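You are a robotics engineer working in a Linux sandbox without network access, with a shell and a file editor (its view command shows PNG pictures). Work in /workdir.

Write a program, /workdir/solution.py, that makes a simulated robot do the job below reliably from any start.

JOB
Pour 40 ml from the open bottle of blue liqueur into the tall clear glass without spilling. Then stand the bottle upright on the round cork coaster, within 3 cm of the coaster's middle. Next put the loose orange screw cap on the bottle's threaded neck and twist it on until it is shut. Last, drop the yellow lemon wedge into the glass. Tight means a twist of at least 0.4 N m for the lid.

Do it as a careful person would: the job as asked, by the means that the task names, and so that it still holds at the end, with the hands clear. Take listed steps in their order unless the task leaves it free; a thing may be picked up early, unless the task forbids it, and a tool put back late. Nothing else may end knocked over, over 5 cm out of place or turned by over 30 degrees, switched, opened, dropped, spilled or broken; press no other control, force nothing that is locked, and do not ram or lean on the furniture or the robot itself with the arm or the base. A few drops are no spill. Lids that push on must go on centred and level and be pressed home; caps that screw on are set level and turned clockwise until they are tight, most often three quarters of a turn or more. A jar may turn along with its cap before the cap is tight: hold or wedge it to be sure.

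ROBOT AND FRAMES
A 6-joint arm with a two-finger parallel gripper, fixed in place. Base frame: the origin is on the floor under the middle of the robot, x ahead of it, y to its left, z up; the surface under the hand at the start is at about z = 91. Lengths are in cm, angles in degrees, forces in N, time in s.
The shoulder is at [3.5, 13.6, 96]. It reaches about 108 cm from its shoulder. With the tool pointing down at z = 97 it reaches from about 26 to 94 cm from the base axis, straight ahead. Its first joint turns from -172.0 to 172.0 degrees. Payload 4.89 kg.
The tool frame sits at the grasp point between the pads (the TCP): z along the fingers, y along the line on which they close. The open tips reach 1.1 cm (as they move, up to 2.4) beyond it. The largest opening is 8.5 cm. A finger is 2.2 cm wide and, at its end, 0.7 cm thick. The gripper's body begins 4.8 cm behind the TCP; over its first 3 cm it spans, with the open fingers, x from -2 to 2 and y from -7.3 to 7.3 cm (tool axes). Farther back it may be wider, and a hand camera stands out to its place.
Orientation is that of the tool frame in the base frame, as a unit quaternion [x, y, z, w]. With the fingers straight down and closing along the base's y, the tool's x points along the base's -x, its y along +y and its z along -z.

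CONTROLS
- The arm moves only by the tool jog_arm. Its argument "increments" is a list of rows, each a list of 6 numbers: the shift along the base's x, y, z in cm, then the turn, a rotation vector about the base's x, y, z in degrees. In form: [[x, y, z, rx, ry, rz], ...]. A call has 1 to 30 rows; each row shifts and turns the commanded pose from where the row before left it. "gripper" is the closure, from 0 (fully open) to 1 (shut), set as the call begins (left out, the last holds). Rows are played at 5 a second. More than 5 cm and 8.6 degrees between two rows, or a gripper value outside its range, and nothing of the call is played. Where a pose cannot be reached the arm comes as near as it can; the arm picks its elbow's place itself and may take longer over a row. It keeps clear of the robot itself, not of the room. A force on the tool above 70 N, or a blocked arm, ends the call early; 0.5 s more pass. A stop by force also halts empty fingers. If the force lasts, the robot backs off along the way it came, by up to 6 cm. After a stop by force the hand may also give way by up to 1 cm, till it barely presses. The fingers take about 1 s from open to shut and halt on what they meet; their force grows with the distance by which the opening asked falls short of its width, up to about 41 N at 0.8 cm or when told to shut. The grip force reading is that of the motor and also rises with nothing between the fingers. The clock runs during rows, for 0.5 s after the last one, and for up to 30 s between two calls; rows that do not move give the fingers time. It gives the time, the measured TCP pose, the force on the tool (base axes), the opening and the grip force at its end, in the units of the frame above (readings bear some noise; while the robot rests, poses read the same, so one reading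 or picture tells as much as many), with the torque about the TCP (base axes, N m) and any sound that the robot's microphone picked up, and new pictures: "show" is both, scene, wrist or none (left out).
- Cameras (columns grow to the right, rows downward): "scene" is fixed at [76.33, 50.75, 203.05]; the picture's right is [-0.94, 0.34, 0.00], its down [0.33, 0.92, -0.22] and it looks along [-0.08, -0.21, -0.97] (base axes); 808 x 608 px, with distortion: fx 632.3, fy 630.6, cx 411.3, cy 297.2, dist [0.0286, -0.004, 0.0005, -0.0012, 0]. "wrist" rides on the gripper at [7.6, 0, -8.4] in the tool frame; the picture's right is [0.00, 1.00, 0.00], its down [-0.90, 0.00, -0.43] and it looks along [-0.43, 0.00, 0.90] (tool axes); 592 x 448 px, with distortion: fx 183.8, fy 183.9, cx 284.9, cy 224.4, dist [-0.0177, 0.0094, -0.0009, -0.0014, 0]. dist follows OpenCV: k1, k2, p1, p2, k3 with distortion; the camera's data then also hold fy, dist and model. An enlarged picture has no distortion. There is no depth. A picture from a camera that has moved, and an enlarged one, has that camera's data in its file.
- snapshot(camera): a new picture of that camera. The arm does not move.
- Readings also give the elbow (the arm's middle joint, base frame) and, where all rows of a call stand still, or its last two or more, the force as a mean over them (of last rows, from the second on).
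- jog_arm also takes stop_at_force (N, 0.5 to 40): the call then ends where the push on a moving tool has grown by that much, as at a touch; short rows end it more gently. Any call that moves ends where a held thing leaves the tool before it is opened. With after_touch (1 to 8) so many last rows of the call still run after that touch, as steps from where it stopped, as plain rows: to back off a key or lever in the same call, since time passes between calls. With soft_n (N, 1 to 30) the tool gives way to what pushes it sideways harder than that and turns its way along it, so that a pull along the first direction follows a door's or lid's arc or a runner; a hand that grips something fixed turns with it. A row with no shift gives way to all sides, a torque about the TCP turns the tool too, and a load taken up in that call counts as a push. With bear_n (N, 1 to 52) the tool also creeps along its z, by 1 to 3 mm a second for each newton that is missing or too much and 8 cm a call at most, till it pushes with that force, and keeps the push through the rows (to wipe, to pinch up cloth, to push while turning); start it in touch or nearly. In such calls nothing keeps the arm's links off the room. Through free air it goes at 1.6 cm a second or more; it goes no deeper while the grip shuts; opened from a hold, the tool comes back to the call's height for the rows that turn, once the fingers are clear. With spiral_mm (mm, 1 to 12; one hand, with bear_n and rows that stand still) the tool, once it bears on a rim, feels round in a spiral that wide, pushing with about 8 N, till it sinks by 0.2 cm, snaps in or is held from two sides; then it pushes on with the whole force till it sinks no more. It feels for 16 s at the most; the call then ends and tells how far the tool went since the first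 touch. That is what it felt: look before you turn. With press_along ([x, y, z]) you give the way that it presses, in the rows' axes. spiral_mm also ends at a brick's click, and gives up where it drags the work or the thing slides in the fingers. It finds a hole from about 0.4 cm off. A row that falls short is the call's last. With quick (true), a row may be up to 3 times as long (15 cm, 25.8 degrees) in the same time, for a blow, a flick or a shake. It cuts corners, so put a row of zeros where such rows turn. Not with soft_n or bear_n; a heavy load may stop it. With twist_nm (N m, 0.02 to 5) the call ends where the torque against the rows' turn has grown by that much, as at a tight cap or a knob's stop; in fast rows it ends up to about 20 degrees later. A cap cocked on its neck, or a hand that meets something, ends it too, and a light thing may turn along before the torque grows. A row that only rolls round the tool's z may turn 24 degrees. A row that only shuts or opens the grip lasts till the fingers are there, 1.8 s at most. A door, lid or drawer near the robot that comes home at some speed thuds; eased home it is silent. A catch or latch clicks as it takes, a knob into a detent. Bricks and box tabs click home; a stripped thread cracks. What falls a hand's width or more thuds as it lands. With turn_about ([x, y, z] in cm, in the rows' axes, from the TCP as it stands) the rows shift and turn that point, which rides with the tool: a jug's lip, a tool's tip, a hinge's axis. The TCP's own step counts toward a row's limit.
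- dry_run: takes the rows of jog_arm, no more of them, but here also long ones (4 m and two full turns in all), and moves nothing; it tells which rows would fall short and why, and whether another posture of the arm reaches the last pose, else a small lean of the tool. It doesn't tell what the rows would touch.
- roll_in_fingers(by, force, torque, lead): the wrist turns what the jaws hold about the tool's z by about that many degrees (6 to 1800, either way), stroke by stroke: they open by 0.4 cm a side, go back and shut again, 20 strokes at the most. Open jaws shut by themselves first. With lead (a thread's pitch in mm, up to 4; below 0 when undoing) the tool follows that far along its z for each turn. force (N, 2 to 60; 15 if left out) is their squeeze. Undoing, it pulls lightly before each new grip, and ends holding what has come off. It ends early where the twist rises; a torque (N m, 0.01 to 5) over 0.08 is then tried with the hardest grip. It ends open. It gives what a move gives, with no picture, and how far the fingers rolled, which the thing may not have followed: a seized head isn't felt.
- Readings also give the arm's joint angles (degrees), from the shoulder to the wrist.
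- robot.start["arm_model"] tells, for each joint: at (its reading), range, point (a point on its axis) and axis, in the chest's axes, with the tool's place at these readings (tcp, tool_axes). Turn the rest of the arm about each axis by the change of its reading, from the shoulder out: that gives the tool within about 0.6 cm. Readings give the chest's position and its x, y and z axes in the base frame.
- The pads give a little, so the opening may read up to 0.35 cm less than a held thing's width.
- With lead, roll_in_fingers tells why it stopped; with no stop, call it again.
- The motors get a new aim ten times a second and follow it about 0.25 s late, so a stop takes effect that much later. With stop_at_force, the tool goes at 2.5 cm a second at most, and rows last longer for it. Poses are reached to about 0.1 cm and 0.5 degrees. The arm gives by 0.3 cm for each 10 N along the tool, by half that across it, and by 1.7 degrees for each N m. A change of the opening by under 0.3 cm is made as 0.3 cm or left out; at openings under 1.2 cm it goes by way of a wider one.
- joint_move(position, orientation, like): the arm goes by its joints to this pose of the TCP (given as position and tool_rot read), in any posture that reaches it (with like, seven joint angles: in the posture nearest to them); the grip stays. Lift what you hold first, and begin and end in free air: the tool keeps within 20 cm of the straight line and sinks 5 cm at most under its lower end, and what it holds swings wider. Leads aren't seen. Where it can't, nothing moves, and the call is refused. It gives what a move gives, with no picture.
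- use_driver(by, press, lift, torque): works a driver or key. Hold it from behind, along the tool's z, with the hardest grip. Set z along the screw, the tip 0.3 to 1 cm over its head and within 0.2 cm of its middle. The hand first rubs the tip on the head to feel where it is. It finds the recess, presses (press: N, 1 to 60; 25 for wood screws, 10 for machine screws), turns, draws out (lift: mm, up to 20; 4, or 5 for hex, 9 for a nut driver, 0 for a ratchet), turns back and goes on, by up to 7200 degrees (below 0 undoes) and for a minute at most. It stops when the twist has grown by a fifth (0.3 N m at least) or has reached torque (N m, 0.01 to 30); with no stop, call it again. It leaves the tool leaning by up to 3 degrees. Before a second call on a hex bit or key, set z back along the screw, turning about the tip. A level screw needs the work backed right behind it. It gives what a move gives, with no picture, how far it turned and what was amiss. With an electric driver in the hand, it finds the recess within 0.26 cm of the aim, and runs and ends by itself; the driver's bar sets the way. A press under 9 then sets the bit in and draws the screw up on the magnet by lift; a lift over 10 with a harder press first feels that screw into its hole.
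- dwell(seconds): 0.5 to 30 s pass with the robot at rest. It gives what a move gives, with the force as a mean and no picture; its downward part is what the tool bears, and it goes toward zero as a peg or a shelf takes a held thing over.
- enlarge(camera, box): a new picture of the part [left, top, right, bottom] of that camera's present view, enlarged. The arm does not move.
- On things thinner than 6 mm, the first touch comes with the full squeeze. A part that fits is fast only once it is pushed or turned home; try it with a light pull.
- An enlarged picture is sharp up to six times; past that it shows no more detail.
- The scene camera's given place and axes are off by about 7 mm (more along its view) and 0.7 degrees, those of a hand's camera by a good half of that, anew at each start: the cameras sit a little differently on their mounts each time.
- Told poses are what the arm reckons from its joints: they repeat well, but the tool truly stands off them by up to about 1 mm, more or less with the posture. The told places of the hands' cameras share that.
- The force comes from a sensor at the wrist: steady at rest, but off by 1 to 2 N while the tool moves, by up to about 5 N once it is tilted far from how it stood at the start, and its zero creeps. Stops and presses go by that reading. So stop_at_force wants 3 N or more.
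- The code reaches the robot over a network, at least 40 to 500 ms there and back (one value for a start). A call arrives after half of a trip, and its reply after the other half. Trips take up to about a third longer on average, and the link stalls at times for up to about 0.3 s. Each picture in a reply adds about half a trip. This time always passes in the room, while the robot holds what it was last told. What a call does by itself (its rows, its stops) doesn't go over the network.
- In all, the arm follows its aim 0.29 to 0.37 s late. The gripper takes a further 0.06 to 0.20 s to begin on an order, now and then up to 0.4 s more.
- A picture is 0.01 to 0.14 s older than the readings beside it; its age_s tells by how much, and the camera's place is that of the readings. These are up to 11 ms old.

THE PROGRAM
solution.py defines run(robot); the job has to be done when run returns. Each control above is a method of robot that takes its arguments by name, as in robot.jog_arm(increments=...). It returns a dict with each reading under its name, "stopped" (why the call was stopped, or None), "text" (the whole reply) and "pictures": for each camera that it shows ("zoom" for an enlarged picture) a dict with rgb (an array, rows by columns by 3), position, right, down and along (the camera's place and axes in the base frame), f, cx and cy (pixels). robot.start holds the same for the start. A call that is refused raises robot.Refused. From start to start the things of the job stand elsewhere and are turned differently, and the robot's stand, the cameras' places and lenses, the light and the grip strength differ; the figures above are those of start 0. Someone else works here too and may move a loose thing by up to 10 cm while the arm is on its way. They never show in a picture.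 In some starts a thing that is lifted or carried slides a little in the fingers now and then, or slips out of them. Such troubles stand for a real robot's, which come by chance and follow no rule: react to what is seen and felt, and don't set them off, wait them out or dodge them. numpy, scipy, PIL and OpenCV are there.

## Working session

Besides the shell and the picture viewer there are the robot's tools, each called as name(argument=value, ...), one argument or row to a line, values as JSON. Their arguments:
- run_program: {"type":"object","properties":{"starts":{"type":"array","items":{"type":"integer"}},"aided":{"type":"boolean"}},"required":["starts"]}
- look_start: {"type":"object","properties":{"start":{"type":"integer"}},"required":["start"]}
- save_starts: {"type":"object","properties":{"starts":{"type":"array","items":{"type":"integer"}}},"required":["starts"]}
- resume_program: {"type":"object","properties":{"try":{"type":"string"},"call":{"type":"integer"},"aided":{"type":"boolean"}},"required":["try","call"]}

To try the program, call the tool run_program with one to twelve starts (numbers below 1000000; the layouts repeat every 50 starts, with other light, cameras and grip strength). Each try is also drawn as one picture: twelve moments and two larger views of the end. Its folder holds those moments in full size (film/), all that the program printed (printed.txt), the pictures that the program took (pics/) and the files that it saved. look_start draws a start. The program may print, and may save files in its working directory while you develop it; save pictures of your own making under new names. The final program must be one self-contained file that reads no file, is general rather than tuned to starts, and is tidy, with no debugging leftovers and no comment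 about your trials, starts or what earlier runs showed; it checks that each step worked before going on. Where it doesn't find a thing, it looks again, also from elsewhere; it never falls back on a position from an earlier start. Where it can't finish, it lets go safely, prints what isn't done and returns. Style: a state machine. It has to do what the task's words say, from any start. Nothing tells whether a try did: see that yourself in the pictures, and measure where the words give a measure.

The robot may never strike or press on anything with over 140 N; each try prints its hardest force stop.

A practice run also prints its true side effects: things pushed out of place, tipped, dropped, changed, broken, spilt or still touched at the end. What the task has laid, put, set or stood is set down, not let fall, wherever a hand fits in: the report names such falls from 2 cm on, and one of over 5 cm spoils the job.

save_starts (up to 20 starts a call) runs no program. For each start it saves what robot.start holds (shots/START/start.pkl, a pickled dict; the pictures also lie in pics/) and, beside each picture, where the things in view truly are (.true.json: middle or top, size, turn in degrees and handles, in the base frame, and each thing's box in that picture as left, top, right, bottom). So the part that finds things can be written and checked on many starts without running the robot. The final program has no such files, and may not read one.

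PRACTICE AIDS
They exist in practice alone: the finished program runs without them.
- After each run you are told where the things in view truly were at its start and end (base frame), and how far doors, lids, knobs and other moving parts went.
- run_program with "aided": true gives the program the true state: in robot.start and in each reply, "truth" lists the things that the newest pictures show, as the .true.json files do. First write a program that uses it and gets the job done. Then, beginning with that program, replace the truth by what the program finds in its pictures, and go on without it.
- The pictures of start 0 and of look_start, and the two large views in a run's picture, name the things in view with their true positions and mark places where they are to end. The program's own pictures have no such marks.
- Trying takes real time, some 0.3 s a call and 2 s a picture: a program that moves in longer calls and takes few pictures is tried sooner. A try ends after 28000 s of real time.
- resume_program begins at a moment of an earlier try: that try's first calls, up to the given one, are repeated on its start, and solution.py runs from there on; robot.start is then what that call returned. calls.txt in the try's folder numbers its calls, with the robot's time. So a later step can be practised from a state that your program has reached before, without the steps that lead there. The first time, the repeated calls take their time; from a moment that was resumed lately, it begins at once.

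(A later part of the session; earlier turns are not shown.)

```bash
cd /workdir; sed -n 1,300p dev/src/e_job.py
```

```text
# ---------------------------------------------------------------- the job

HEIGHTS = {"bottle": BOTTLE_HEIGHT, "glass": GLASS_HEIGHT, "coaster": 0.4, "cap": 1.2, "lemon": 0.3, "lime": 0.3}
SQUEEZES = {"bottle": 0.0, "cap": 0.0, "lemon": 1.35}  # the opening asked
HELD_GAPS = {"bottle": (6.7, 7.8), "cap": (3.1, 3.7), "lemon": (1.5, 2.8)}
WORK_AREA = [BASE[:2] + reach * heading(azimuth)[:2] for reach in (58, 86) for azimuth in (12, -12, 36, 60)]
STEPS = {"poured": "pour the measure", "stood": "stand the bottle on the coaster", "capped": "put the cap on",
         "tight": "twist the cap tight", "garnished": "drop the lemon wedge into the glass"}
MOST_VISITS = {"line_up": 30, "dose": 20, "take_cap": 12, "set_cap": 12, "take_lemon": 12, "recover": 16}


class Job:
    """A state machine: each state is a method that returns the name of the next one."""

    def __init__(self, robot):
        self.arm = Arm(robot)
        self.scene, self.hand = Camera(self.arm, "scene"), Camera(self.arm, "wrist")
        self.room = Room(self.scene.first.place)
        self.room.note_arm(self.arm.joints, OPEN)
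        self.seen = {}  # where the fixed camera last saw each thing that stands on the counter
        self.lengthwise = 0.0  # azimuth of the lemon wedge
        self.base = 0.0  # height of the bottle's foot above the counter
        self.calibrated, self.done = False, set()
        self.holding, self.origin, self.taken = None, None, None  # the held thing, its spot and the pose it was taken in
        self.grip, self.pour = None, None
        self.poured, self.doses, self.weight = 0.0, [], None
        self.cap, self.lean = None, 0  # the cap's foot in the tool frame, and the lean of the fingers on it
        self.edges = None  # how the hand camera saw the cap when it was taken
        self.wedge = None  # the wedge's middle and length in the tool frame
        self.failed = []  # the hand's axes in pinches that did not lift the wedge
        self.crowded = False  # whether the wedge has to be laid elsewhere before the bottle is stood beside it

    def run(self, state):
        visits = Counter()
        while state:
            visits[state] += 1
            if visits[state] > MOST_VISITS.get(state, 6):
                state = "give_up"
            try:
                state = self.step(state)
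            except (Trouble, self.arm.robot.Refused) as trouble:
                print(f"{state}: {trouble}")
                dbg("TROUBLE", trouble)
                state = None if state == "give_up" else "recover"
        undone = [words for step, words in STEPS.items() if step not in self.done]
        print("Not done: " + "; ".join(undone) if undone else f"Done, with {self.poured:.0f} ml in the glass.")

    def step(self, state):
        return getattr(self, state)()

    def next_state(self):
        if not self.calibrated:
            return "calibrate"
        if "stood" not in self.done:
            if norm(self.room.spots["coaster"] - BASE[:2]) > PALM_REACH:
                return "draw_coaster"
            if self.crowded:
                return "shift_lemon" if self.holding else "take_lemon"
            if self.holding != "bottle":
                return "take_bottle"
            return "stand_bottle" if "poured" in self.done else "aim"
        if "capped" not in self.done:
            return "set_cap" if self.holding else "take_cap"
        if "tight" not in self.done:
            return "tighten_cap"
        if "garnished" not in self.done:
            return "drop_lemon" if self.holding else "take_lemon"
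        return None

    # ------------------------------------------------------------ looking

    def find(self, view, name, spot, half):
        if name == "bottle":
            return find_bottle(view, spot, half, self.base)
        if name == "glass":
            return find_glass(view, spot, half, empty=half > 15 and not self.poured)
        covered = [(self.room.spots["bottle"], BOTTLE_RADIUS + 0.3, 31)] if "bottle" in self.room.spots else []
        if self.poured:
            covered.append((self.room.spots["glass"], RIM_RADIUS, 6))
        if "stood" in self.done:
            covered.append((self.room.spots["coaster"], COASTER_RADIUS + 0.7, COASTER_HEIGHT))
        found = find_low_things(view, spot, half + POSTS[name][0][0] + 1, HEIGHTS[name], covered)
        spot, lengthwise = found.get(name, (None, 0))
        if name == "lemon" and spot is not None:
            self.lengthwise = lengthwise
        return spot

    def top(self, name):
        return at(self.room.spots[name], HEIGHTS[name] + self.base * (name == "bottle"))

    def hides(self, point, radius):
        return self.room.hidden(self.arm.joints, self.arm.gap, self.load(), point, radius) > 1.5

    def note(self, name, spot):
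        self.seen[name] = spot
        self.room.put(name, spot)

    def watch(self):
        """Look at all that stands on the counter; returns the names of the things that have been moved."""
        view, moved = self.scene.snapshot(), []
        for name, before in self.seen.items():
            if not self.hides(self.top(name), POSTS[name][-1][0]):
                spot = self.find(view, name, before, 12)
                if spot is None:
                    dbg("missed", name)
                if spot is not None and norm(spot - before) > 1.2:
                    dbg("moved", name, before, spot, TRUE.get(name, {}).get("centre"))
                    self.note(name, spot)
                    moved.append(name)
        return moved

    def search(self, name):
        """Find a thing anew: where it was and then all over, with the fixed camera and then from the hand."""
        dbg("search", name)
        last = [self.room.spots[name]] if name in self.room.spots else []
        for camera, spot in itertools.product((self.scene, self.hand), last + WORK_AREA):
            point = at(spot, HEIGHTS[name])
            if camera is self.hand and self.holding != "bottle":
                self.travel(plan_overview(self.room, spot), OVERHAND)
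            elif self.hides(point, 12):
                self.stand_aside(point, 12)
            found = self.find(camera.close_up(point, 22), name, spot, 17)
            if found is not None:
                dbg("found", name, found, TRUE.get(name, {}).get("centre"))
                return self.note(name, found)
        raise Trouble(f"the {name} is nowhere to be seen")

    def look_at_cap(self):
        return self.hand.close_up(self.arm.place + self.arm.axes @ self.cap + UP, 3.5)

    def cap_edges(self, view, slide):
        """The edges of the held cap, had it slid so far along the fingers."""
        return edge_misses(view, self.arm.place + self.arm.axes @ (self.cap + (0, 0, slide)))

    def find_capped(self):
        """The axis of the capped bottle, from the hand above it."""
        spot, top = self.room.spots["bottle"], COASTER_HEIGHT + CAPPED_HEIGHT
        view = self.hand.close_up(at(spot, top - 1), 4.5)
        spot = fit_round(view, spot, CAP_RADIUS, top - CAP_HEIGHT, top, (1.2, 0.6, 0.3))[0]
        dbg("capped", spot, TRUE.get("cap", {}).get("centre"), TRUE.get("bottle", {}).get("tilt"))
        if spot is None:
            raise Trouble("the cap is not on the bottle")
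        self.room.put("bottle", spot)
        return spot

    # ------------------------------------------------------------ moving

    def load(self):
        return self.grip.load() if self.holding == "bottle" else SMALL_LOAD if self.holding else ()

    def go(self, joints, straight=False):
        corners = [self.arm.joints, joints]
        if not straight:
            corners = self.room.route(*corners, self.arm.gap, self.load(), self.holding == "bottle")
        self.arm.follow(corners, 3.2 if self.holding or straight else 4.4)
        self.check_hold()

    def travel(self, pose, posture, straight=False):
        joints = joints_for(*pose, posture)
        if joints is None:
            raise Trouble("a pose is out of reach")
        self.go(joints, straight)

    def stand_aside(self, point, radius):
        self.go(self.room.aside(self.arm.joints, self.arm.gap, self.load(), point, radius))

    def holds(self, name):
        return HELD_GAPS[name][0] < self.arm.gap < HELD_GAPS[name][1]

    def check_hold(self):
        if self.holding and not self.holds(self.holding):
            raise Trouble(f"the {self.holding} is not in the fingers")

    def descend(self, look, pinch):
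        self.arm.line(*look)
        self.arm.line(*pinch, speed=1.0, stop_at_force=8)
        if self.arm.stopped:
            raise Trouble("the fingers came down on something")

    def take(self, name, lift):
        """Shut the fingers on a thing and lift it."""
        self.arm.open_to(SQUEEZES[name])
        self.holding, self.origin, self.taken = name, self.room.spots.pop(name), self.arm.joints
        self.seen.pop(name, None)
        self.check_hold()
        self.arm.line(self.arm.place + lift * UP, speed=1.2)
        self.check_hold()

    def put_back(self):
        """Set the held thing down where it was taken, and draw the hand back."""
        arm, (place, axes, _) = self.arm, skeleton(self.taken)
        self.travel((place + 4 * UP, axes), np.sign(self.taken[4]))
        arm.touch(-5 * UP, 6)
        arm.open_to(min(arm.gap + 2.5, OPEN))
        self.note(self.holding, self.origin)
        self.holding = None
        arm.line(arm.place - 7.5 * axes[:, 2], speed=1.5)

    def tilt(self):
        return np.degrees(np.arccos(np.clip((self.arm.axes @ turn(Y, self.grip.pitch))[2, 0], -1, 1)))

    def brim(self):
        """The tilt that brings the liqueur to the lip: at first a low guess from the bottle's weight."""
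        return fit_brim(self.doses, 83.0 - 1.6 * (self.weight - 10.4)) + self.poured / ML_PER_DEGREE

    def tip(self, tilt, back):
        self.arm.glide(*zip(*[self.pour.pose(angle, back) for angle in np.linspace(self.tilt(), tilt, 12)]), 3.2)

    def right_bottle(self):
        """Draw the bottle back from the glass and bring it upright."""
        if norm(self.arm.place - self.pour.ready()[0]) < Pour.BACK / 2:
            self.tip(self.pour.flowing - 22, 0)
            self.arm.line(*self.pour.ready(Pour.BACK))
        self.tip(0, Pour.BACK)
        self.pour = None

    # ------------------------------------------------------------ states

    def survey(self):
        view, middle = self.scene.first, np.mean(WORK_AREA, 0)
        for name in HEIGHTS:
            spot = self.find(view, name, middle, 58)
            if spot is not None:
                self.note(name, spot)
        self.room.edges = counter_edges(view, WORK_AREA)
        for name in HEIGHTS:
            if name not in self.seen and name != "lime":
                self.search(name)
        return "calibrate"

    def calibrate(self):
        """Correct the hand camera's mount on the coaster, and then the fixed camera's."""
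        places, azimuth = plan_calibration(self.room)
        self.travel((places[0], downward(azimuth)), OVERHAND)
        spot, sightings = self.room.spots["coaster"], []
        for pair, roll in ((0, 0), (1, 0), (1, 180), (0, 180)):
            if pair and roll:
                self.arm.jog([[0, 0, 0, 0, 0, -20]] * 9)
            if sightings:
                self.arm.line(places[pair], downward(azimuth - roll))
            view = self.hand.close_up(self.top("coaster"), COASTER_RADIUS + 3.5)
            centre, points = fit_round(view, spot, COASTER_RADIUS, 0.0, COASTER_HEIGHT, (3.0, 1.2, 0.8))
            if centre is None:
                self.search("coaster")
                return "calibrate"
            sightings.append((view, points, pair))
        self.hand.mount, spot, miss = fit_hand_mount(sightings, spot)
        dbg("mount", self.hand.mount, spot, miss, TRUE.get("coaster", {}).get("centre"))
        before = self.seen["coaster"]
        self.search("coaster")
        if miss > 0.06 or norm(self.seen["coaster"] - before) > 1.2:
            return "calibrate"
        view = self.scene.first
        self.scene.mount = fit_scene_mount(view, at(self.seen["coaster"], HEIGHTS["coaster"]), spot)
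        for name, seen in self.seen.items():
            point = at(seen, HEIGHTS[name])
            self.note(name, view.landing(view.rays(point), point[2], self.scene.mount))
        self.room.put("coaster", spot)
        self.calibrated, self.crowded = True, bottle_would_block_lemon(self.room, self.lengthwise)
        return self.next_state()

    def draw_coaster(self):
        """Slide the coaster a little nearer, so that the palm will reach the cap."""
        if self.holding:
            self.put_back()
        arm, ((behind, axes), drawn) = self.arm, plan_drawing(self.room)
        arm.open_to(4.0)
        self.travel((behind + 4 * UP, axes), OVERHAND)
        self.descend((behind + 1.5 * UP, axes), (behind, axes))
        arm.line(*drawn, speed=0.4, stop_at_force=10)
        arm.line(behind + 4 * UP, speed=1.5)
        self.search("coaster")
        dbg("drawn", self.room.spots["coaster"], TRUE.get("coaster", {}).get("centre"))
        self.crowded = bottle_would_block_lemon(self.room, self.lengthwise)
        return self.next_state()

    def take_bottle(self):
        arm, spot = self.arm, self.room.spots["bottle"]
        self.grip, azimuth = plan_bottle_grip(self.room, self.base)
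        arm.open_to(OPEN)
        self.travel(self.grip.approach(spot, azimuth, self.base)[0], SIDEWAYS)
        if self.watch():
            return "take_bottle"
        spot = find_neck(self.hand.close_up(self.top("bottle") - 2 * UP, 5), spot, self.base)
        dbg("collar", spot, TRUE.get("bottle", {}).get("centre"))
        if spot is None:
            self.search("bottle")
            return "take_bottle"
        self.room.put("bottle", spot)
        look, short, around = self.grip.approach(spot, azimuth, self.base)
        for pose, speed in ((short, 3.0), (around, 1.2)):
            arm.line(*pose, speed=speed)
            arm.rest(0.5)
            if "bottle" in self.watch():
                arm.line(*short, speed=1.5)
                arm.line(*look)
                return "take_bottle"
        empty = arm.force[2]
        self.take("bottle", 4)
        arm.rest(0.5)
```

```bash
cd /workdir; sed -n 300,580p dev/src/e_job.py; cat dev/q.sh dev/s.sh dev/l.sh dev/ed.py
```

```text
        arm.rest(0.5)
        dbg("weight", empty - arm.force[2])
        self.weight = self.weight or empty - arm.force[2]
        return self.next_state()

    def aim(self):
        self.pour = None
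        pour = plan_pour(self.room, self.grip, self.brim() + 2)
        self.travel(pour.pose(0, Pour.BACK), SIDEWAYS)
        if self.watch():
            return "aim"
        self.pour = pour
        self.tip(pour.flowing - 22, Pour.BACK)
        return "line_up"

    def line_up(self):
        """Bring the mouth over the glass, as the fixed camera sees the two."""
        arm, pour, grip = self.arm, self.pour, self.grip
        arm.line(*pour.ready())
        self.check_hold()
        axes = arm.axes @ turn(Y, grip.pitch)
        reach = (COLLAR_FOOT + COLLAR_TOP) / 2 - grip.height
        collar = arm.place + reach * axes[:, 0]
        view = self.scene.close_up((collar + self.top("glass")) / 2, 10)
        glass = self.find(view, "glass", pour.glass, 3)
        span = np.arange(-4, 4.05, 0.1)
        shift = find_collar(view, collar, axes, span[:, None, None] * axes[:, 0] + span[:, None] * axes[:, 2])
        dbg("line up", glass, TRUE.get("glass", {}).get("centre"), None if shift is None else shift @ axes)
        if glass is None or shift is None:
            self.right_bottle()
            self.search("glass")
            return "aim"
        along, _, beyond = shift @ axes
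        grip.height -= along
        grip.pitch -= np.degrees(np.arctan2(beyond, reach))
        moved = norm(glass - pour.glass)
        pour.glass = glass
        self.note("glass", glass)
        return "line_up" if max(moved, norm(shift)) > 1.0 else "dose"

    def dose(self):
        """Pour part of what is missing, by the clock, and then read the level."""
        arm, pour = self.arm, self.pour
        brim, portion = self.brim(), min(1.0 + 0.46 * (MEASURE - self.poured), 13.0)
        self.tip(brim + (portion / (2.5 * FLOW)) ** (2 / 3), 0)
        began, tilt = arm.time, self.tilt()
        waits = np.r_[0, np.arange(0.5, 1.3, 0.1)]
        wait = waits[abs(outflow(tilt - brim, 2.2 + waits + 0.3 * (waits > 0)) - portion).argmin()]
        if wait:
            arm.rest(float(wait))
        places, axes = map(np.array, zip(*[pour.pose(tilt - back) for back in (0, 1.5, 4, 8, 13, 17, 20, 22)]))
        arm.jog(np.hstack([np.diff(places, axis=0), turn_between(axes[:-1], axes[1:])]))
        seconds = arm.time - began - 0.2
        arm.line(*pour.ready(Pour.BACK))
        self.check_hold()
        volume = gauge(self.hand.close_up(at(pour.glass, 2.5), 4.0), pour.glass)
        dbg("DOSE %.2f %.2f %.1f past %.2f wanted %.1f predicted %.1f got %.1f" % (tilt, seconds, volume, tilt - brim, portion, outflow(tilt - brim, seconds), volume - self.poured))
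        self.doses.append((tilt, seconds, self.poured, volume))
        self.poured = volume
        stalled = len(self.doses) > 4 and volume < self.doses[-5][2] + 2
        if volume < MEASURE - (3.0 if stalled else 1.3):
            return "give_up" if stalled else "line_up"
        self.done.add("poured")
        self.right_bottle()
        return "stand_bottle"

    def stand_bottle(self):
        arm, spot = self.arm, self.room.spots["coaster"]
        azimuth = cheapest(hold_options(self.room, spot, COASTER_HEIGHT, self.grip), "the coaster is out of reach")
        self.travel(self.grip.pose(spot, azimuth, 4.0), SIDEWAYS)
        view = self.scene.close_up(self.top("coaster"), 9)
        coaster = fit_round(view, spot, COASTER_RADIUS, 0.0, COASTER_HEIGHT, (1.0, 0.7))[0]
        dbg("coaster", coaster, TRUE.get("coaster", {}).get("centre"))
        if coaster is None or norm(coaster - spot) > 0.6:
            self.search("coaster")
            if norm(self.seen["coaster"] - spot) > 0.6:
                return self.next_state()
            self.travel(self.grip.pose(spot, azimuth, 4.0), SIDEWAYS)
        if not arm.touch(-5.5 * UP, 6):
            raise Trouble("the bottle did not come to rest")
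        arm.open_to(OPEN)
        self.holding, self.base = None, COASTER_HEIGHT
        self.note("bottle", spot)
        arm.line(arm.place - 7.5 * heading(azimuth), speed=1.5)
        arm.line(*self.grip.approach(spot, azimuth, self.base)[0])
        spot = find_neck(self.hand.close_up(self.top("bottle") - 2 * UP, 5), spot, self.base)
        dbg("collar", spot, TRUE.get("bottle", {}).get("centre"))
        if spot is None:
            raise Trouble("the bottle does not stand where it was put")
        self.note("bottle", spot)
        if norm(spot - self.room.spots["coaster"]) < COASTER_RADIUS - BOTTLE_RADIUS:
            self.done.add("stood")
            del self.seen["coaster"]
        return self.next_state()

    def take_cap(self):
        arm = self.arm
        self.watch()
        posture, azimuth, self.lean = plan_cap_grip(self.room)
        axes = downward(azimuth, self.lean)
        arm.open_to(5.5)
        self.travel(pinch_poses(self.room.spots["cap"], axes, 5.5, 0.5)[0], posture)
        view = self.hand.close_up(self.top("cap"), 4.5)
        spot = fit_round(view, self.room.spots["cap"], CAP_RADIUS, 0, CAP_HEIGHT, (1.2, 0.6, 0.3))[0]
        dbg("cap", spot, TRUE.get("cap", {}).get("centre"))
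        if spot is None:
            self.search("cap")
            return "take_cap"
        self.room.put("cap", spot)
        look, pinch = pinch_poses(spot, axes, 5.5, 0.5)
        self.descend(look, pinch)
        self.cap = (at(spot, 0) - arm.place) @ arm.axes * (1, 0, 1)
        arm.open_to(0)
        self.edges = self.cap_edges(self.look_at_cap(), 0.0)
        dbg("edges", self.edges)
        if abs(self.edges).max() > 0.5:
            arm.open_to(5.5)
            arm.line(*look, speed=1.5)
            return "take_cap"
        self.take("cap", 7)
        return "set_cap"

    def set_cap(self):
        arm = self.arm
        _, azimuth, stroke = plan_screwing(self.room, self.lean)
        axes = downward(azimuth, self.lean)
        mouth = self.top("bottle")
        self.travel((mouth + 3 * UP - axes @ self.cap, axes), OVERHAND)
        view = self.look_at_cap()
        misfit, slide = min((norm(self.cap_edges(view, slide) - self.edges), slide) for slide in np.arange(-7, 8) / 10)
        dbg("cap slide", slide, misfit)
        self.cap[2] += slide
        if misfit > 0.17 or not 2.2 < self.cap[2] < 3.6:
            self.put_back()
            return "take_cap"
        spot = find_neck(self.hand.close_up(mouth - UP, 5), mouth[:2], self.base)
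        dbg("collar", spot, TRUE.get("bottle", {}).get("centre"))
        if spot is None:
            self.search("bottle")
            return "set_cap"
        self.room.put("bottle", spot)
        if norm(spot - self.room.spots["coaster"]) > 2.8:
            self.done.discard("stood")
            self.base = 0.0
            self.put_back()
            self.search("coaster")
            return "take_bottle"
        arm.settle(self.top("bottle") + 0.8 * UP - axes @ self.cap, axes)
        arm.touch(-3.5 * UP, 5, 0.3)
        dbg("sunk", self.top("bottle") - arm.place - arm.axes @ self.cap, self.lean, stroke)
        rows = [STILL] * 3 + [[0, 0, 0, 0, 0, -8]] * (stroke // 8)
        while rows:
            arm.jog(rows[:30], bear_n=15, twist_nm=0.15, turn_about=(arm.axes @ self.cap).tolist(),
                    press_along=[0, 0, -1])
            rows = [] if arm.stopped else rows[30:]
        sunk = self.top("bottle") - arm.place - arm.axes @ self.cap
        dbg("sunk", sunk)
        arm.unload()
        if sunk[2] < 1.4:
            arm.line(arm.place + (3 + sunk[2]) * UP, speed=1.0)
            return "set_cap"
        arm.open_to(OPEN)
        self.holding = None
        self.done.add("capped")
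        del self.seen["bottle"]
        return "tighten_cap"

    def tighten_cap(self):
        """Turn the cap with the palm, pressing so hard that the bottle holds until the cap is tight."""
        arm = self.arm
        azimuth, above = plan_palm(self.room)
        self.go(above, straight=norm(arm.place - self.top("bottle")) < 5)
        spot = self.find_capped()
        self.travel(palm_pose(spot, azimuth, 0.6), OVERHAND, straight=True)
        arm.settle(*palm_pose(spot, azimuth, 0.6))
        zero, twists = arm.torque[2], [0.0]
        if not arm.touch(-1.3 * UP, 6):
            raise Trouble("the palm did not meet the cap")
        arm.jog([STILL] * 10, bear_n=45)
        arm.rest(0.5)
        while arm.joints[5] < 140 and min(twists[-2:]) < TIGHT + 0.04 and sum(twist > 0.3 for twist in twists) < 5:
            give = (arm.force - PALM_PUSH * UP) * (0.012, 0.012, 0.009)
            arm.jog([[*give, 0, 0, 0]] * 4 + [[0, 0, 0, 0, 0, -3.0 if max(twists) < 0.1 else -1.5]] * 9)
            twists.append(arm.torque[2] - zero)
            if arm.stopped or twists[-1] < max(twists) - 0.15 or norm(arm.place - palm_pose(spot, 0)[0]) > 0.9:
                break
        proud = arm.place[2] - palm_pose(spot, 0)[0][2]
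        dbg("twists", np.array(twists), "proud", proud)
        arm.unload()
        self.go(np.r_[above[:5], arm.joints[5]], straight=True)
        if norm(self.find_capped() - self.room.spots["coaster"]) > 3.0:
            raise Trouble("the bottle has crept off the coaster")
        if sum(twist > TIGHT for twist in twists) >= 2 and abs(proud) < 0.35:
            self.done.add("tight")
        return self.next_state()

    def take_lemon(self):
        arm = self.arm
        self.watch()
        before, planned = self.room.spots["lemon"], self.lengthwise
        posture, axes = cheapest(lemon_grips(self.room, planned, self.failed), "no way to take the lemon wedge")
        arm.open_to(4.5)
        self.travel(pinch_poses(before, axes, 4.5, 0.2)[0], posture)
        spot = self.find(self.hand.close_up(self.top("lemon"), 5), "lemon", before, 3)
        dbg("lemon", spot, self.lengthwise, TRUE.get("lemon", {}).get("centre"), TRUE.get("lemon", {}).get("yaw"), "lean", np.degrees(np.arccos(min(1, -axes[2, 2]))))
        if spot is None:
            self.search("lemon")
            spot = self.room.spots["lemon"]
            self.travel(pinch_poses(before, axes, 4.5, 0.2)[0], posture)
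        self.room.put("lemon", spot)
        if norm(spot - before) > 1.5 or abs((self.lengthwise - planned + 90) % 180 - 90) > 12:
            return "take_lemon"
        self.descend(*pinch_poses(spot, axes, 4.5, 0.2))
        self.wedge = (at(spot, WEDGE_HEIGHT / 2) - arm.place) @ arm.axes * (1, 0, 1), heading(self.lengthwise) @ arm.axes
        self.failed.append(axes)
        self.take("lemon", 6)
        self.failed.pop()
        return self.next_state()

    def shift_lemon(self):
        self.crowded = False
        self.origin, self.taken = plan_laying(self.room, skeleton(self.taken)[1])
        self.put_back()
        return self.next_state()

    def drop_lemon(self):
        arm, before = self.arm, self.room.spots["glass"]
        posture, place, axes = plan_drop(self.room, *self.wedge)
        self.travel((place + 5 * UP, axes), posture)
        arm.line(place, axes, speed=1.5)
        glass = self.find(self.scene.close_up(self.top("glass"), 9), "glass", before, 0.8)
        dbg("glass", glass, TRUE.get("glass", {}).get("centre"))
        if glass is None:
            arm.line(place + 5 * UP, axes)
            self.search("glass")
            if norm(self.room.spots["glass"] - before) > 0.6:
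                return "drop_lemon"
            self.travel((place + 5 * UP, axes), posture)
            arm.line(place, axes, speed=1.5)
        self.check_hold()
        arm.open_to(min(arm.gap + 2.5, OPEN))
        self.holding = None
        arm.line(place + 5 * UP)
        self.stand_aside(at(before, 3), 12)
        if holds_wedge(self.scene.close_up(at(before, 3), 9), before):
            self.done.add("garnished")
        else:
            self.search("lemon")
        return self.next_state()

    def recover(self):
        """Get the hand clear, find out what it still holds and where things are, and go on."""
        arm = self.arm
        arm.rest(0.5)
        arm.unload()
        lost = self.holding if self.holding and not self.holds(self.holding) else None
        if lost:
            self.holding, self.pour = None, None
            arm.open_to(OPEN if lost == "bottle" else 5.5)
            self.room.put(lost, arm.place if arm.place[2] > COUNTER + 20 else self.origin)
        if self.pour:
            self.right_bottle()
        if not self.holding:
            arm.line(arm.place - 7 * arm.axes[:, 2], speed=1.5)
        if lost:
            self.search(lost)
        self.watch()
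        return self.next_state()

    def give_up(self):
        if self.pour:
            self.right_bottle()
        if self.holding:
            self.put_back()


def run(robot):
    Job(robot).run("survey")
# very short log: only what needs attention
for d in $(ls -d /workdir/runs/${1}_*); do echo "== ${d##*/}: $(grep '^STATE' $d/log.txt | awk '{print $2}' | grep -v line_up | uniq -c | awk '{printf "%s%s ",$2,($1>1?"x"$1:"")}' | sed 's/survey calibrate //; s/take_bottle aim dose/pour/; s/stand_bottle take_cap set_cap tighten_cap/CAP/; s/take_lemon drop_lemon/LEMON/')"
echo "   ml: $(grep DOSE $d/log.txt | awk '{printf "%s ",$5}') $(grep twists $d/log.txt | sed 's/.*twists//; s/ 0\.0[0-9]*//g; s/-0\.0[0-9]*//g; s/  */ /g; s/\(\.[0-9][0-9]\)[0-9]*/\1/g' | tr '\n' ' ') $(grep '> yellow' $d/log.txt | cut -c6-17 | tr '\n' ' ')"
grep -E "TROUBLE|MOVED|> moved|SLID|> search|REFUSED|Error|None|hardest.*STOP|force on the tool passe" $d/log.txt | grep -v "search coaster\|SLID lemon \[ *-1[0-9]" | sed 's/^ *> //; s/  */ /g' | cut -c1-130 | head -${N:-12}; done
# short log: states, debug lines, stops, truth changes of interest
for d in ${@:-$(ls -d /workdir/runs/* | tail -1)}; do case $d in /*) ;; *) d=/workdir/runs/$(echo $d | sed 's/_/_start/');; esac; echo "== $d"
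grep -E '^STATE|^   >|STOP|reach|REFUSED|heard|Error|line [0-9]' $d/log.txt | sed 's/jog_a/j/; s/STOP stopped in row \([0-9]*\):[^|]*/STOP\1 /; s/turn_about.*press_along[^}]*//; s/stop_at_force/saf/; s/^STATE \(.*\) call /@\1 /; s/np.float64//g; s/\([0-9]\.[0-9][0-9][0-9]\)[0-9]*/\1/g; s/^ *//' | grep -v "${X:-gauge\|line up\|STOP[0-9]\|HELD\|search coaster}" | cut -c1-${W:-170} | awk '/^@/{printf "%s%s",(p?" ":""),$0; p=1; next}{if(p)printf " "; print; p=0}END{print ""}'
done
# compact log of a run (default: newest)
d=${1:+/workdir/runs/$(echo $1 | sed 's/_/_start/')}; d=${d:-$(ls -d /workdir/runs/* | tail -1)}
sed 's/jog_a/j/; s/STOP stopped in row \([0-9]*\):[^|]*/STOP\1 /; s/turn_about.*press_along[^}]*//; s/stop_at_force/saf/; s/ {camera:\(.\)[a-z]*}/ \1/' $d/log.txt | cut -c1-${W:-200}
def sub(p,a,b,cnt=1):
    s=open(p).read(); assert a in s,(p,a); open(p,'w').write(s.replace(a,b) if cnt==0 else s.replace(a,b,cnt))
def cut(p,a,b,new):
    s=open(p).read(); i=s.index(a); j=s.index(b,i); open(p,'w').write(s[:i]+new+s[j:])
A,B,C,D,J=['/workdir/dev/src/%s.py'%n for n in ('a_head','b_room','c_vision','d_robot','e_job')]
```

run_program(
  starts=[111,100,122,102,112,113,114,115],
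  aided=true,
)

```text
start 111: the program ran to its end; ended at 269 s after 127 calls; force stops 0; side effects: none; picture: runs/046_start111/film.png
truly, at the start (base frame, cm): blue curacao bottle middle [57.8, 48.0, 105.9], turned -88.0 degrees; tall glass middle [74.0, 32.3, 98.5], turned -110.0 degrees; coaster middle [46.2, 27.7, 91.3], turned 71.0 degrees; lemon wedge middle [65.8, 7.7, 91.9], turned 131.0 degrees
truly, at the end (base frame, cm): blue curacao bottle middle [46.6, 27.4, 106.5], turned -161.0 degrees; tall glass middle [74.0, 32.3, 98.5], turned -110.0 degrees; coaster middle [46.3, 27.7, 91.3], turned 68.0 degrees; lemon wedge middle [74.0, 31.4, 93.3], turned 110.0 degrees; lid middle [46.6, 27.4, 120.5], turned 75.0 degrees; lime wedge middle [89.1, 3.9, 91.9], turned -135.0 degrees
truly, parts that move: top bar sink unit drawer slides from 0 (shut) to 475 (open) mm: 0 at the start, 0 to 0 on the way, 0 at the end; second bar sink unit drawer slides from 0 (shut) to 475 (open) mm: 0 at the start, 0 to 0 on the way, 0 at the end
Done, with 39 ml in the glass.

start 100: the program ran to its end; ended at 360 s after 160 calls; force stops 0; side effects: none; picture: runs/046_start100/film.png
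truly, at the start (base frame, cm): blue curacao bottle middle [72.6, 54.7, 105.9], turned 104.0 degrees; tall glass middle [84.8, 40.5, 98.5], turned -53.0 degrees; coaster middle [70.2, 26.2, 91.3], turned -139.0 degrees; lemon wedge middle [102.6, -4.5, 91.9], turned 110.0 degrees
truly, at the end (base frame, cm): blue curacao bottle middle [74.8, 25.2, 106.5], turned 59.0 degrees; tall glass middle [84.8, 40.5, 98.5], turned -53.0 degrees; coaster middle [75.3, 25.1, 91.3], turned -145.0 degrees; lemon wedge middle [84.4, 41.3, 93.2], turned 121.0 degrees; lid middle [74.8, 25.2, 120.5], turned -50.0 degrees
truly, parts that move: top bar sink unit drawer slides from 0 (shut) to 475 (open) mm: 0 at the start, 0 to 0 on the way, 0 at the end; second bar sink unit drawer slides from 0 (shut) to 475 (open) mm: 0 at the start, 0 to 0 on the way, 0 at the end
Done, with 39 ml in the glass.

start 122: the program ran to its end; ended at 357 s after 155 calls; force stops 0; side effects: none; picture: runs/046_start122/film.png
truly, at the start (base frame, cm): blue curacao bottle middle [43.3, 32.7, 105.9], turned 64.0 degrees; tall glass middle [97.6, 37.7, 98.5], turned 128.0 degrees; coaster middle [81.9, 28.9, 91.3], turned -173.0 degrees; lemon wedge middle [96.9, 23.4, 91.9], turned 151.0 degrees
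truly, at the end (base frame, cm): blue curacao bottle middle [77.3, 26.7, 106.5], turned 69.0 degrees; tall glass middle [97.6, 37.7, 98.5], turned 128.0 degrees; coaster middle [77.8, 27.2, 91.3], turned -180.0 degrees; lid middle [77.3, 26.7, 120.5], turned -49.0 degrees
truly, parts that move: top bar sink unit drawer slides from 0 (shut) to 475 (open) mm: 0 at the start, 0 to 0 on the way, 0 at the end; second bar sink unit drawer slides from 0 (shut) to 475 (open) mm: 0 at the start, 0 to 0 on the way, 0 at the end
Done, with 40 ml in the glass.

start 102: the program ran to its end; ended at 230 s after 119 calls; force stops 0; side effects: none; picture: runs/046_start102/film.png
truly, at the start (base frame, cm): blue curacao bottle middle [65.1, 57.6, 105.9], turned -161.0 degrees; tall glass middle [86.8, -2.9, 98.5], turned 151.0 degrees; coaster middle [58.6, 33.6, 91.3], turned 8.0 degrees; lemon wedge middle [58.6, -2.0, 91.9], turned -143.0 degrees; lid middle [46.0, 5.0, 92.2], turned 180.0 degrees
truly, at the end (base frame, cm): blue curacao bottle middle [58.4, 33.0, 106.5], turned 178.0 degrees; tall glass middle [86.8, -2.9, 98.5], turned 151.0 degrees; coaster middle [58.6, 33.5, 91.3], turned 5.0 degrees
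truly, parts that move: top bar sink unit drawer slides from 0 (shut) to 475 (open) mm: 0 at the start, 0 to 0 on the way, 0 at the end; second bar sink unit drawer slides from 0 (shut) to 475 (open) mm: 0 at the start, 0 to 0 on the way, 0 at the end
Done, with 41 ml in the glass.

start 112: the program ran to its end; ended at 232 s after 141 calls; force stops 0; side effects: none; picture: runs/046_start112/film.png
truly, at the start (base frame, cm): blue curacao bottle middle [77.8, 60.6, 105.9], turned 157.0 degrees; tall glass middle [93.7, 13.7, 98.5], turned 163.0 degrees; coaster middle [53.2, 15.4, 91.3], turned 70.0 degrees; lemon wedge middle [88.4, 26.4, 91.9], turned -153.0 degrees
truly, at the end (base frame, cm): blue curacao bottle middle [53.3, 15.3, 106.5], turned 95.0 degrees; tall glass middle [93.7, 13.7, 98.5], turned 163.0 degrees; coaster middle [53.2, 15.4, 91.3], turned 70.0 degrees; lemon wedge middle [88.4, 26.4, 91.9], turned -153.0 degrees; lid middle [68.0, 11.4, 92.2], turned -135.0 degrees; lime wedge middle [98.3, 6.1, 91.9], turned -135.0 degrees
truly, parts that move: top bar sink unit drawer slides from 0 (shut) to 475 (open) mm: 0 at the start, 0 to 0 on the way, 0 at the end; second bar sink unit drawer slides from 0 (shut) to 475 (open) mm: 0 at the start, 0 to 0 on the way, 0 at the end
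set_cap: it found no way there; nothing moved
set_cap: it found no way there; nothing moved
set_cap: it found no way there; nothing moved
set_cap: it found no way there; nothing moved
set_cap: it found no way there; nothing moved
set_cap: it found no way there; nothing moved
set_cap: it found no way there; nothing moved
set_cap: it found no way there; nothing moved
set_cap: it found no way there; nothing moved
set_cap: it found no way there; nothing moved
set_cap: it found no way there; nothing moved
set_cap: it found no way there; nothing moved
Not done: put the cap on; twist the cap tight; drop the lemon wedge into the glass

start 113: the program ran to its end; ended at 232 s after 110 calls; force stops 0; side effects: none; picture: runs/046_start113/film.png
truly, at the start (base frame, cm): blue curacao bottle middle [33.3, 43.1, 105.9], turned -172.0 degrees; tall glass middle [79.8, 37.4, 98.5], turned 76.0 degrees; coaster middle [70.4, 30.8, 91.3], turned -140.0 degrees; lemon wedge middle [86.1, 15.0, 91.9], turned 70.0 degrees
truly, at the end (base frame, cm): blue curacao bottle middle [70.6, 30.9, 106.5], turned 70.0 degrees; tall glass middle [79.8, 37.4, 98.5], turned 76.0 degrees; coaster middle [70.4, 30.8, 91.3], turned -140.0 degrees; lemon wedge middle [86.1, 15.0, 91.9], turned 70.0 degrees; lid middle [64.4, 14.9, 92.2], turned -135.0 degrees; lime wedge middle [92.9, 0.2, 91.9], turned -135.0 degrees
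truly, parts that move: top bar sink unit drawer slides from 0 (shut) to 475 (open) mm: 0 at the start, 0 to 0 on the way, 0 at the end; second bar sink unit drawer slides from 0 (shut) to 475 (open) mm: 0 at the start, 0 to 0 on the way, 0 at the end
set_cap: a pose is out of reach
set_cap: a pose is out of reach
set_cap: a pose is out of reach
set_cap: a pose is out of reach
set_cap: a pose is out of reach
set_cap: a pose is out of reach
set_cap: a pose is out of reach
set_cap: a pose is out of reach
set_cap: a pose is out of reach
set_cap: a pose is out of reach
set_cap: a pose is out of reach
set_cap: a pose is out of reach
Not done: put the cap on; twist the cap tight; drop the lemon wedge into the glass

start 114: the program ran to its end; ended at 390 s after 179 calls; force stops 0; side effects: none; picture: runs/046_start114/film.png
truly, at the start (base frame, cm): blue curacao bottle middle [62.3, 57.4, 105.9], turned -151.0 degrees; tall glass middle [75.2, 47.2, 98.5], turned 36.0 degrees; coaster middle [59.4, 35.6, 91.3], turned 166.0 degrees; lemon wedge middle [73.8, 27.1, 91.9], turned 85.0 degrees
truly, at the end (base frame, cm): blue curacao bottle middle [58.9, 34.9, 106.5], turned -180.0 degrees; tall glass middle [75.2, 47.2, 98.5], turned 36.0 degrees; coaster middle [59.4, 35.6, 91.3], turned 162.0 degrees; lid middle [58.9, 34.9, 120.5], turned 115.0 degrees
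truly, parts that move: top bar sink unit drawer slides from 0 (shut) to 475 (open) mm: 0 at the start, 0 to 0 on the way, 0 at the end; second bar sink unit drawer slides from 0 (shut) to 475 (open) mm: 0 at the start, 0 to 0 on the way, 0 at the end
Done, with 40 ml in the glass.

start 115: the program ran to its end; ended at 312 s after 167 calls; force stops 0; side effects: none; picture: runs/046_start115/film.png
truly, at the start (base frame, cm): blue curacao bottle middle [29.8, 59.6, 105.9], turned -96.0 degrees; tall glass middle [72.2, 22.9, 98.5], turned -123.0 degrees; coaster middle [54.4, 18.0, 91.3], turned -25.0 degrees; lemon wedge middle [63.9, 1.4, 91.9], turned 92.0 degrees
truly, at the end (base frame, cm): blue curacao bottle middle [54.2, 18.1, 106.5], turned 159.0 degrees; tall glass middle [72.2, 22.9, 98.5], turned -123.0 degrees; coaster middle [54.4, 18.0, 91.3], turned -31.0 degrees; lemon wedge middle [65.6, 20.4, 91.7], turned 21.0 degrees; lid middle [54.2, 18.1, 120.5], turned -165.0 degrees
truly, parts that move: top bar sink unit drawer slides from 0 (shut) to 475 (open) mm: 0 at the start, 0 to 0 on the way, 0 at the end; second bar sink unit drawer slides from 0 (shut) to 475 (open) mm: 0 at the start, 0 to 0 on the way, 0 at the end
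drop_lemon: the arm was held up
take_lemon: no way to take the lemon wedge
take_lemon: no way to take the lemon wedge
take_lemon: no way to take the lemon wedge
take_lemon: no way to take the lemon wedge
take_lemon: no way to take the lemon wedge
recover: the arm was held up
recover: the arm was held up
recover: the arm was held up
recover: the arm was held up
recover: the arm was held up
recover: the arm was held up
recover: the arm was held up
recover: the arm was held up
recover: the arm was held up
recover: the arm was held up
recover: the arm was held up
Not done: drop the lemon wedge into the glass
```

```bash
cd /workdir; N=6 sh dev/q.sh 046
```

```text
== 046_start100: survey calibratex2 pourx8 CAP LEMON 
   ml: 0.0 0.0 6.1 26.0 31.1 35.2 38.3 39.3   [ 0. 0.38 0.41 0.51 0.53] proud -0.13  yellow 0.161 
MOVED coaster [70.2 26.2 91.3] [73.8 25.5 91.3] tilt 0 hand [70.36, 25.12, 98.08]
MOVED coaster [73.8 25.5 91.3] [75.3 25.1 91.3] tilt 0 hand None
SLID bottle [2.61 0.04 0.01] tilt 62 call 40
SLID bottle [ 2.02 0.03 -0.33] tilt 86 call 63
SLID bottle [ 1.34 0. -0.41] tilt 61 call 86
SLID bottle [ 0.68 0.02 -0.45] tilt 62 call 88
== 046_start102: pourx4 CAP LEMON 
   ml: 5.6 19.4 32.2 40.8   [0. 0.58 0.44] proud -0.24  yellow 0.105 
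SLID bottle [ 2.76 -0.22 0.41] tilt 83 call 32
SLID bottle [ 2.71 -0.07 0.14] tilt 62 call 43
SLID bottle [ 2.12 -0.16 0.07] tilt 83 call 45
SLID bottle [ 1.72 -0.23 -0.13] tilt 83 call 53
SLID bottle [ 1.75 0.13 -0.16] tilt 0 call 58
glass None [86.8, -2.9, 98.5]
== 046_start111: pourx6 CAP LEMON 
   ml: 16.3 26.0 33.7 36.2 38.3 38.8   [0. 0.61 0.42] proud -0.10  yellow 0.150 
SLID bottle [ 2.58 -0.05 -0.19] tilt 64 call 62
SLID bottle [ 2.19 0.03 -0.27] tilt 1 call 70
SLID bottle [2.14 0.03 0.03] tilt 0 call 73
SLID cap [0.04 0.06 1.23] tilt 1 call 89
SLID lemon [14.66 -0.96 6.11] tilt 133 call 124
== 046_start112: pourx6 stand_bottle take_cap set_cap recover set_cap recover set_cap recover set_cap recover set_cap recover set_cap recover set_cap recover set_cap recover set_cap recover set_cap recover set_cap recover set_cap recover give_up 
   ml: 5.1 16.3 27.0 34.7 36.7 40.3   
 REFUSED joint_move it found no way there; nothing moved
TROUBLE it found no way there; nothing moved
 REFUSED joint_move it found no way there; nothing moved
TROUBLE it found no way there; nothing moved
 REFUSED joint_move it found no way there; nothing moved
TROUBLE it found no way there; nothing moved
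== 046_start113: pourx5 stand_bottle take_cap set_cap recover set_cap recover set_cap recover set_cap recover set_cap recover set_cap recover set_cap recover set_cap recover set_cap recover set_cap recover set_cap recover set_cap recover give_up 
   ml: 11.7 26.0 32.2 37.8 38.8   
SLID bottle [2.54 0.05 0.01] tilt 65 call 35
TROUBLE a pose is out of reach
TROUBLE a pose is out of reach
TROUBLE a pose is out of reach
TROUBLE a pose is out of reach
TROUBLE a pose is out of reach
== 046_start114: take_lemon shift_lemon pourx8 stand_bottle take_cap set_cap take_cap set_cap tighten_cap LEMON 
   ml: 3.5 12.2 19.9 30.6 35.7 37.3 38.3 39.8   [0. 0.53 0.52] proud -0.15  yellow 0.160 
SLID bottle [-0.99 -0.13 0.08] tilt 62 call 50
SLID bottle [-1.49 -0.12 -0.01] tilt 61 call 66
SLID bottle [-1.97 -0.12 -0.14] tilt 63 call 75
SLID bottle [-1.95 -0.09 -0.44] tilt 84 call 83
SLID bottle [-1.9 0.22 -0.42] tilt 0 call 105
SLID cap [-0. -0.05 1.51] tilt 1 call 144
== 046_start115: pourx5 CAP LEMON recover take_lemon recover take_lemon recover take_lemon recover take_lemon recover take_lemon recoverx11 give_up 
   ml: 3.5 5.1 31.6 32.7 39.3   [ 0. 0.26 0.38 0.42 0.47 0.48] proud -0.12  
SLID cap [ 0.17 -0.05 1.15] tilt 5 call 84
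SLID lemon [ 4.48 -12.77 12.21] tilt 121 call 122
TROUBLE the arm was held up
search lemon
TROUBLE no way to take the lemon wedge
TROUBLE no way to take the lemon wedge
== 046_start122: draw_coaster take_lemon shift_lemon pourx4 CAP LEMON 
   ml: 3.5 7.7 35.7 39.8   [0. 0.4 0.47 0.47] proud   yellow 0.072 
MOVED coaster [81.9 28.9 91.3] [77.9 27.4 91.3] tilt 0 hand [83.16, 29.37, 93.42]
SLID bottle [ 0.61 -0.05 -0.2 ] tilt 0 call 83
coaster None [77.9, 27.4, 91.3]
SLID bottle [ 0.08 -0.03 -0.22] tilt 1 call 87
SLID lemon [-0.09 0.21 1.91] tilt 11 call 143
glass None [97.6, 37.7, 98.5]
```

```bash
cd /workdir; W=190 sh dev/l.sh 046_112 | awk '/STATE take_cap/{p=1} p' | head -30; echo; W=190 sh dev/l.sh 046_113 | awk '/STATE take_cap/{p=1} p' | head -22; echo;  W=230 sh dev/l.sh 046_115 | awk '/STATE take_lemon/{p=1} p' | head -70
```

```text
STATE take_cap call 78
  #79 snaps s 
  #80 j3 {gripper:0.35} t145.6 p[46.11,18.23,120.59] F[3.15,1.81,-0.17] T[-0.01,-0.03,-0.36] g5.51 
  #81 j24 t151.6 p[38.97,12.01,160.88] F[0.9,3.3,-3.2] T[-0.1,0.31,0.39] g5.51 
  #82 j24 t157.2 p[68.17,10.61,99.94] F[0.1,0.2,0.1] T[-0.05,0.02,0.02] g5.51 
  #83 enlar w 
   > cap [67.88 11.26] [67.9, 11.3, 92.2]
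  #84 j4 t159.2 p[68.44,10.61,99.93] F[-0.1,0.4,-0.2] T[-0.05,-0.01,0.0] g5.51 
  #85 j9 {saf:8} t162.6 p[68.02,11.13,94.02] F[0.1,0.9,-0.1] T[-0.12,0.01,0.02] g5.51 
  #86 j3 {gripper:1.0} t164.6 p[68.02,11.14,94.03] F[0.16,0.79,0.12] T[-0.12,0.03,0.03] g3.43 
  #87 enlar w 
   > edges [0.01 0.01]
  #88 j3 {gripper:1.0} t166.4 p[68.02,11.14,94.03] F[0.15,0.77,0.11] T[-0.12,0.02,0.02] g3.43 
  #89 j9 t169.0 p[68.05,11.12,101.05] F[-0.2,0.4,-0.2] T[-0.03,-0.01,-0.02] g3.43  |cap 67.9,11.3,99.2 y-135 t0
   > HELD cap [-0.1  -0.    1.86] tilt 0 call 89
STATE set_cap call 89
  #90 j22 t174.7 p[70.09,31.49,137.91] F[0.9,2.2,0.5] T[-0.15,0.09,0.14] g3.43  |cap 69.8,33.3,137.7 y-173 t76
  REFUSED joint_move it found no way there; nothing moved
   > TROUBLE it found no way there; nothing moved
STATE recover call 90
  #91 dwell {seconds:0.5} t176.0 p[70.07,31.49,137.92] F[0.66,2.08,0.68] T[-0.15,0.08,0.13] g3.43 
  #92 snaps s 
STATE set_cap call 92
  #93 j4 t178.4 p[70.07,31.49,137.92] F[0.6,2.0,0.9] T[-0.19,0.08,0.11] g3.43 
  REFUSED joint_move it found no way there; nothing moved
   > TROUBLE it found no way there; nothing moved
STATE recover call 93
  #94 dwell {seconds:0.5} t179.8 p[70.07,31.49,137.92] F[0.66,1.98,0.6] T[-0.16,0.08,0.16] g3.43 
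  #95 snaps s 
STATE set_cap call 95

STATE take_cap call 70
  #71 snaps s 
  #72 j3 {gripper:0.35} t163.7 p[63.66,27.61,120.6] F[-1.39,1.43,0.17] T[-0.14,-0.1,-0.24] g5.5 
  #73 j14 t168.0 p[49.92,40.36,123.93] F[0.1,1.3,0.7] T[-0.22,0.01,-0.02] g5.5 
  #74 joint t169.8 p[47.15,39.67,117.73] F[-0.1,0.9,0.3] T[-0.19,0.07,0.01] g5.5 
  #75 j15 t174.0 p[64.48,14.8,99.93] F[0.4,0.1,0.0] T[-0.01,0.08,0.03] g5.5 
  #76 enlar w 
   > cap [64.25 14.81] [64.3, 14.9, 92.2]
  #77 j4 t176.9 p[64.27,14.77,99.83] F[-0.2,-0.3,0.8] T[0.04,-0.01,0.04] g5.5 
  #78 j9 {saf:8} t180.6 p[64.23,14.82,93.81] F[0.3,-0.8,0.8] T[0.11,0.04,0.03] g5.5 
  #79 j3 {gripper:1.0} t183.1 p[64.23,14.82,93.83] F[0.38,-0.62,0.81] T[0.09,0.02,0.02] g3.39 
  #80 enlar w 
   > edges [-0.11  0.01]
  #81 j3 {gripper:1.0} t185.7 p[64.23,14.82,93.83] F[0.37,-0.67,0.82] T[0.08,0.05,0.02] g3.39 
  #82 j9 t188.7 p[64.21,14.81,100.79] F[-0.4,0.1,0.4] T[-0.02,-0.05,0.01] g3.39  |cap 64.3,14.9,99.2 y-135 t0
   > HELD cap [-0.11  0.07  1.59] tilt 0 call 82
STATE set_cap call 82
   > TROUBLE a pose is out of reach
STATE recover call 82
  #83 dwell {seconds:0.5} t190.4 p[64.21,14.81,100.77] F[-0.46,-0.1,0.51] T[-0.01,-0.04,0.0] g3.39 
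  #84 snaps s 
STATE set_cap call 84

STATE take_lemon call 113
  #114 snaps s 
  #115 j3 {gripper:0.47} t242.3 p[54.37,18.1,124.42] F[0.47,-0.09,0.06] T[0.03,0.07,-0.01] g4.53 
  #116 j22 t247.7 p[64.04,2.03,99.69] F[0.2,0.0,0.4] T[-0.01,0.03,0.02] g4.53 
  #117 enlar w 
   > lemon [63.92  1.46] 91.82998339264897 [63.9, 1.4, 91.9] 92.0 lean 7.000000000000024
  #118 j4 t249.4 p[63.88,2.08,99.59] F[0.1,-0.2,0.3] T[0.03,0.02,0.01] g4.53 
  #119 j9 {saf:8} t252.8 p[63.88,1.61,93.7] F[0.1,-0.1,0.4] T[-0.01,0.01,0.03] g4.53 
  #120 j3 {gripper:0.84} t254.8 p[63.89,1.63,93.73] F[0.14,0.03,0.77] T[0.01,-0.01,0.02] g1.68  |lemon 64.1,1.5,91.9 y97 t0
  #121 j9 t257.4 p[63.87,1.62,99.69] F[0.3,-0.2,-0.1] T[0.02,0.04,0.0] g1.68  |lemon 64.0,1.5,97.9 y97 t0
   > HELD lemon [0.08 0.12 1.79] tilt 0 call 121
STATE drop_lemon call 121
  #122 j23 t260.3 p[71.05,9.27,104.98] F[0.8,0.5,-1.0] T[-0.05,0.09,-0.02] g1.31 STOP9 |lemon 65.6,20.5,91.7 y22 t121
   > SLID lemon [  4.48 -12.77  12.21] tilt 121 call 122
   > TROUBLE the arm was held up
STATE recover call 122
  #123 dwell {seconds:0.5} t261.4 p[71.04,9.27,104.98] F[0.67,0.47,-1.08] T[-0.03,0.09,-0.01] g1.31 
  #124 j3 {gripper:0.35} t263.4 p[71.04,9.27,104.99] F[0.67,0.47,-1.08] T[-0.03,0.1,-0.01] g5.47 
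  #125 j8 t265.8 p[68.39,7.86,111.3] F[1.1,0.1,-0.9] T[0.0,0.14,0.01] g5.52 
   > search lemon
  #126 j9 t268.6 p[57.4,1.31,131.03] F[1.4,0.7,-1.0] T[-0.07,0.19,-0.02] g5.52 
  #127 enlar s 
   > found lemon [65.76 20.38] [65.6, 20.4, 91.7]
  #128 snaps s 
STATE take_lemon call 128
  #129 snaps s 
   > TROUBLE no way to take the lemon wedge
STATE recover call 129
  #130 dwell {seconds:0.5} t270.7 p[57.4,1.32,131.04] F[1.45,0.54,-1.1] T[-0.05,0.15,-0.02] g5.52 
  #131 j8 t273.1 p[54.61,0.42,137.41] F[1.3,0.3,-1.0] T[-0.03,0.16,0.0] g5.52 
  #132 snaps s 
STATE take_lemon call 132
  #133 snaps s 
   > TROUBLE no way to take the lemon wedge
STATE recover call 133
  #134 dwell {seconds:0.5} t275.0 p[54.62,0.42,137.4] F[1.39,0.33,-0.98] T[-0.04,0.18,0.0] g5.52 
  #135 j8 t277.4 p[51.8,-0.49,143.72] F[1.1,0.3,-1.1] T[-0.03,0.14,0.01] g5.52 
  #136 snaps s 
STATE take_lemon call 136
  #137 snaps s 
   > TROUBLE no way to take the lemon wedge
STATE recover call 137
  #138 dwell {seconds:0.5} t279.3 p[51.8,-0.48,143.71] F[0.94,0.27,-1.09] T[-0.03,0.12,0.0] g5.52 
  #139 j8 t281.7 p[48.98,-1.41,150.02] F[1.1,0.3,-0.8] T[-0.03,0.15,0.02] g5.52 
  #140 snaps s 
STATE take_lemon call 140
  #141 snaps s 
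   > TROUBLE no way to take the lemon wedge
STATE recover call 141
  #142 dwell {seconds:0.5} t283.7 p[48.98,-1.4,150.02] F[1.06,0.42,-0.94] T[-0.03,0.14,0.01] g5.52 
  #143 j8 t286.1 p[46.13,-2.33,156.37] F[1.3,0.4,-0.9] T[-0.04,0.17,0.01] g5.47 
  #144 snaps s 
STATE take_lemon call 144
  #145 snaps s 
   > TROUBLE no way to take the lemon wedge
STATE recover call 145
  #146 dwell {seconds:0.5} t288.0 p[46.13,-2.33,156.34] F[1.17,0.57,-0.86] T[-0.06,0.15,0.0] g5.52 
  #147 j8 t289.2 p[46.02,-2.34,156.53] F[1.3,0.5,-0.9] T[-0.06,0.17,0.0] g5.52 out of reach, approached as far as the arm can: row 2 (row 2: joint 3 at its end (1 is at the shoulder); short by 0.8 cm and 0.0 degrees) 
   > TROUBLE the arm was held up
STATE recover call 147
  #148 dwell {seconds:0.5} t290.3 p[46.01,-2.33,156.53] F[1.32,0.37,-0.96] T[-0.05,0.15,0.0] g5.52 
  #149 j8 t291.5 p[45.78,-2.34,156.66] F[1.1,0.5,-1.1] T[-0.05,0.15,0.0] g5.47 out of reach, approached as far as the arm can: row 2 (row 2: joint 3 at its end (1 is at the shoulder); short by 0.9 cm and 0.0 degrees) 
   > TROUBLE the arm was held up
STATE recover call 149
  #150 dwell {seconds:0.5} t292.6 p[45.79,-2.35,156.66] F[1.19,0.52,-1.1] T[-0.04,0.15,0.0] g5.52 
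  #151 j8 t294.0 p[45.62,-2.41,156.82] F[1.1,0.3,-1.0] T[-0.03,0.14,0.01] g5.52 out of reach, approached as far as the arm can: row 2 (row 2: joint 3 at its end (1 is at the shoulder); short by 0.9 cm and 0.0 degrees) 
   > TROUBLE the arm was held up
STATE recover call 151
  #152 dwell {seconds:0.5} t295.1 p[45.63,-2.41,156.82] F[1.21,0.34,-0.9] T[-0.03,0.16,0.02] g5.52 
  #153 j8 t296.3 p[45.43,-2.4,156.89] F[1.5,0.4,-0.8] T[-0.05,0.2,0.01] g5.52 out of reach, approached as far as the arm can: row 2 (row 2: joint 3 at its end (1 is at the shoulder); short by 0.9 cm and 0.0 degrees) 
```

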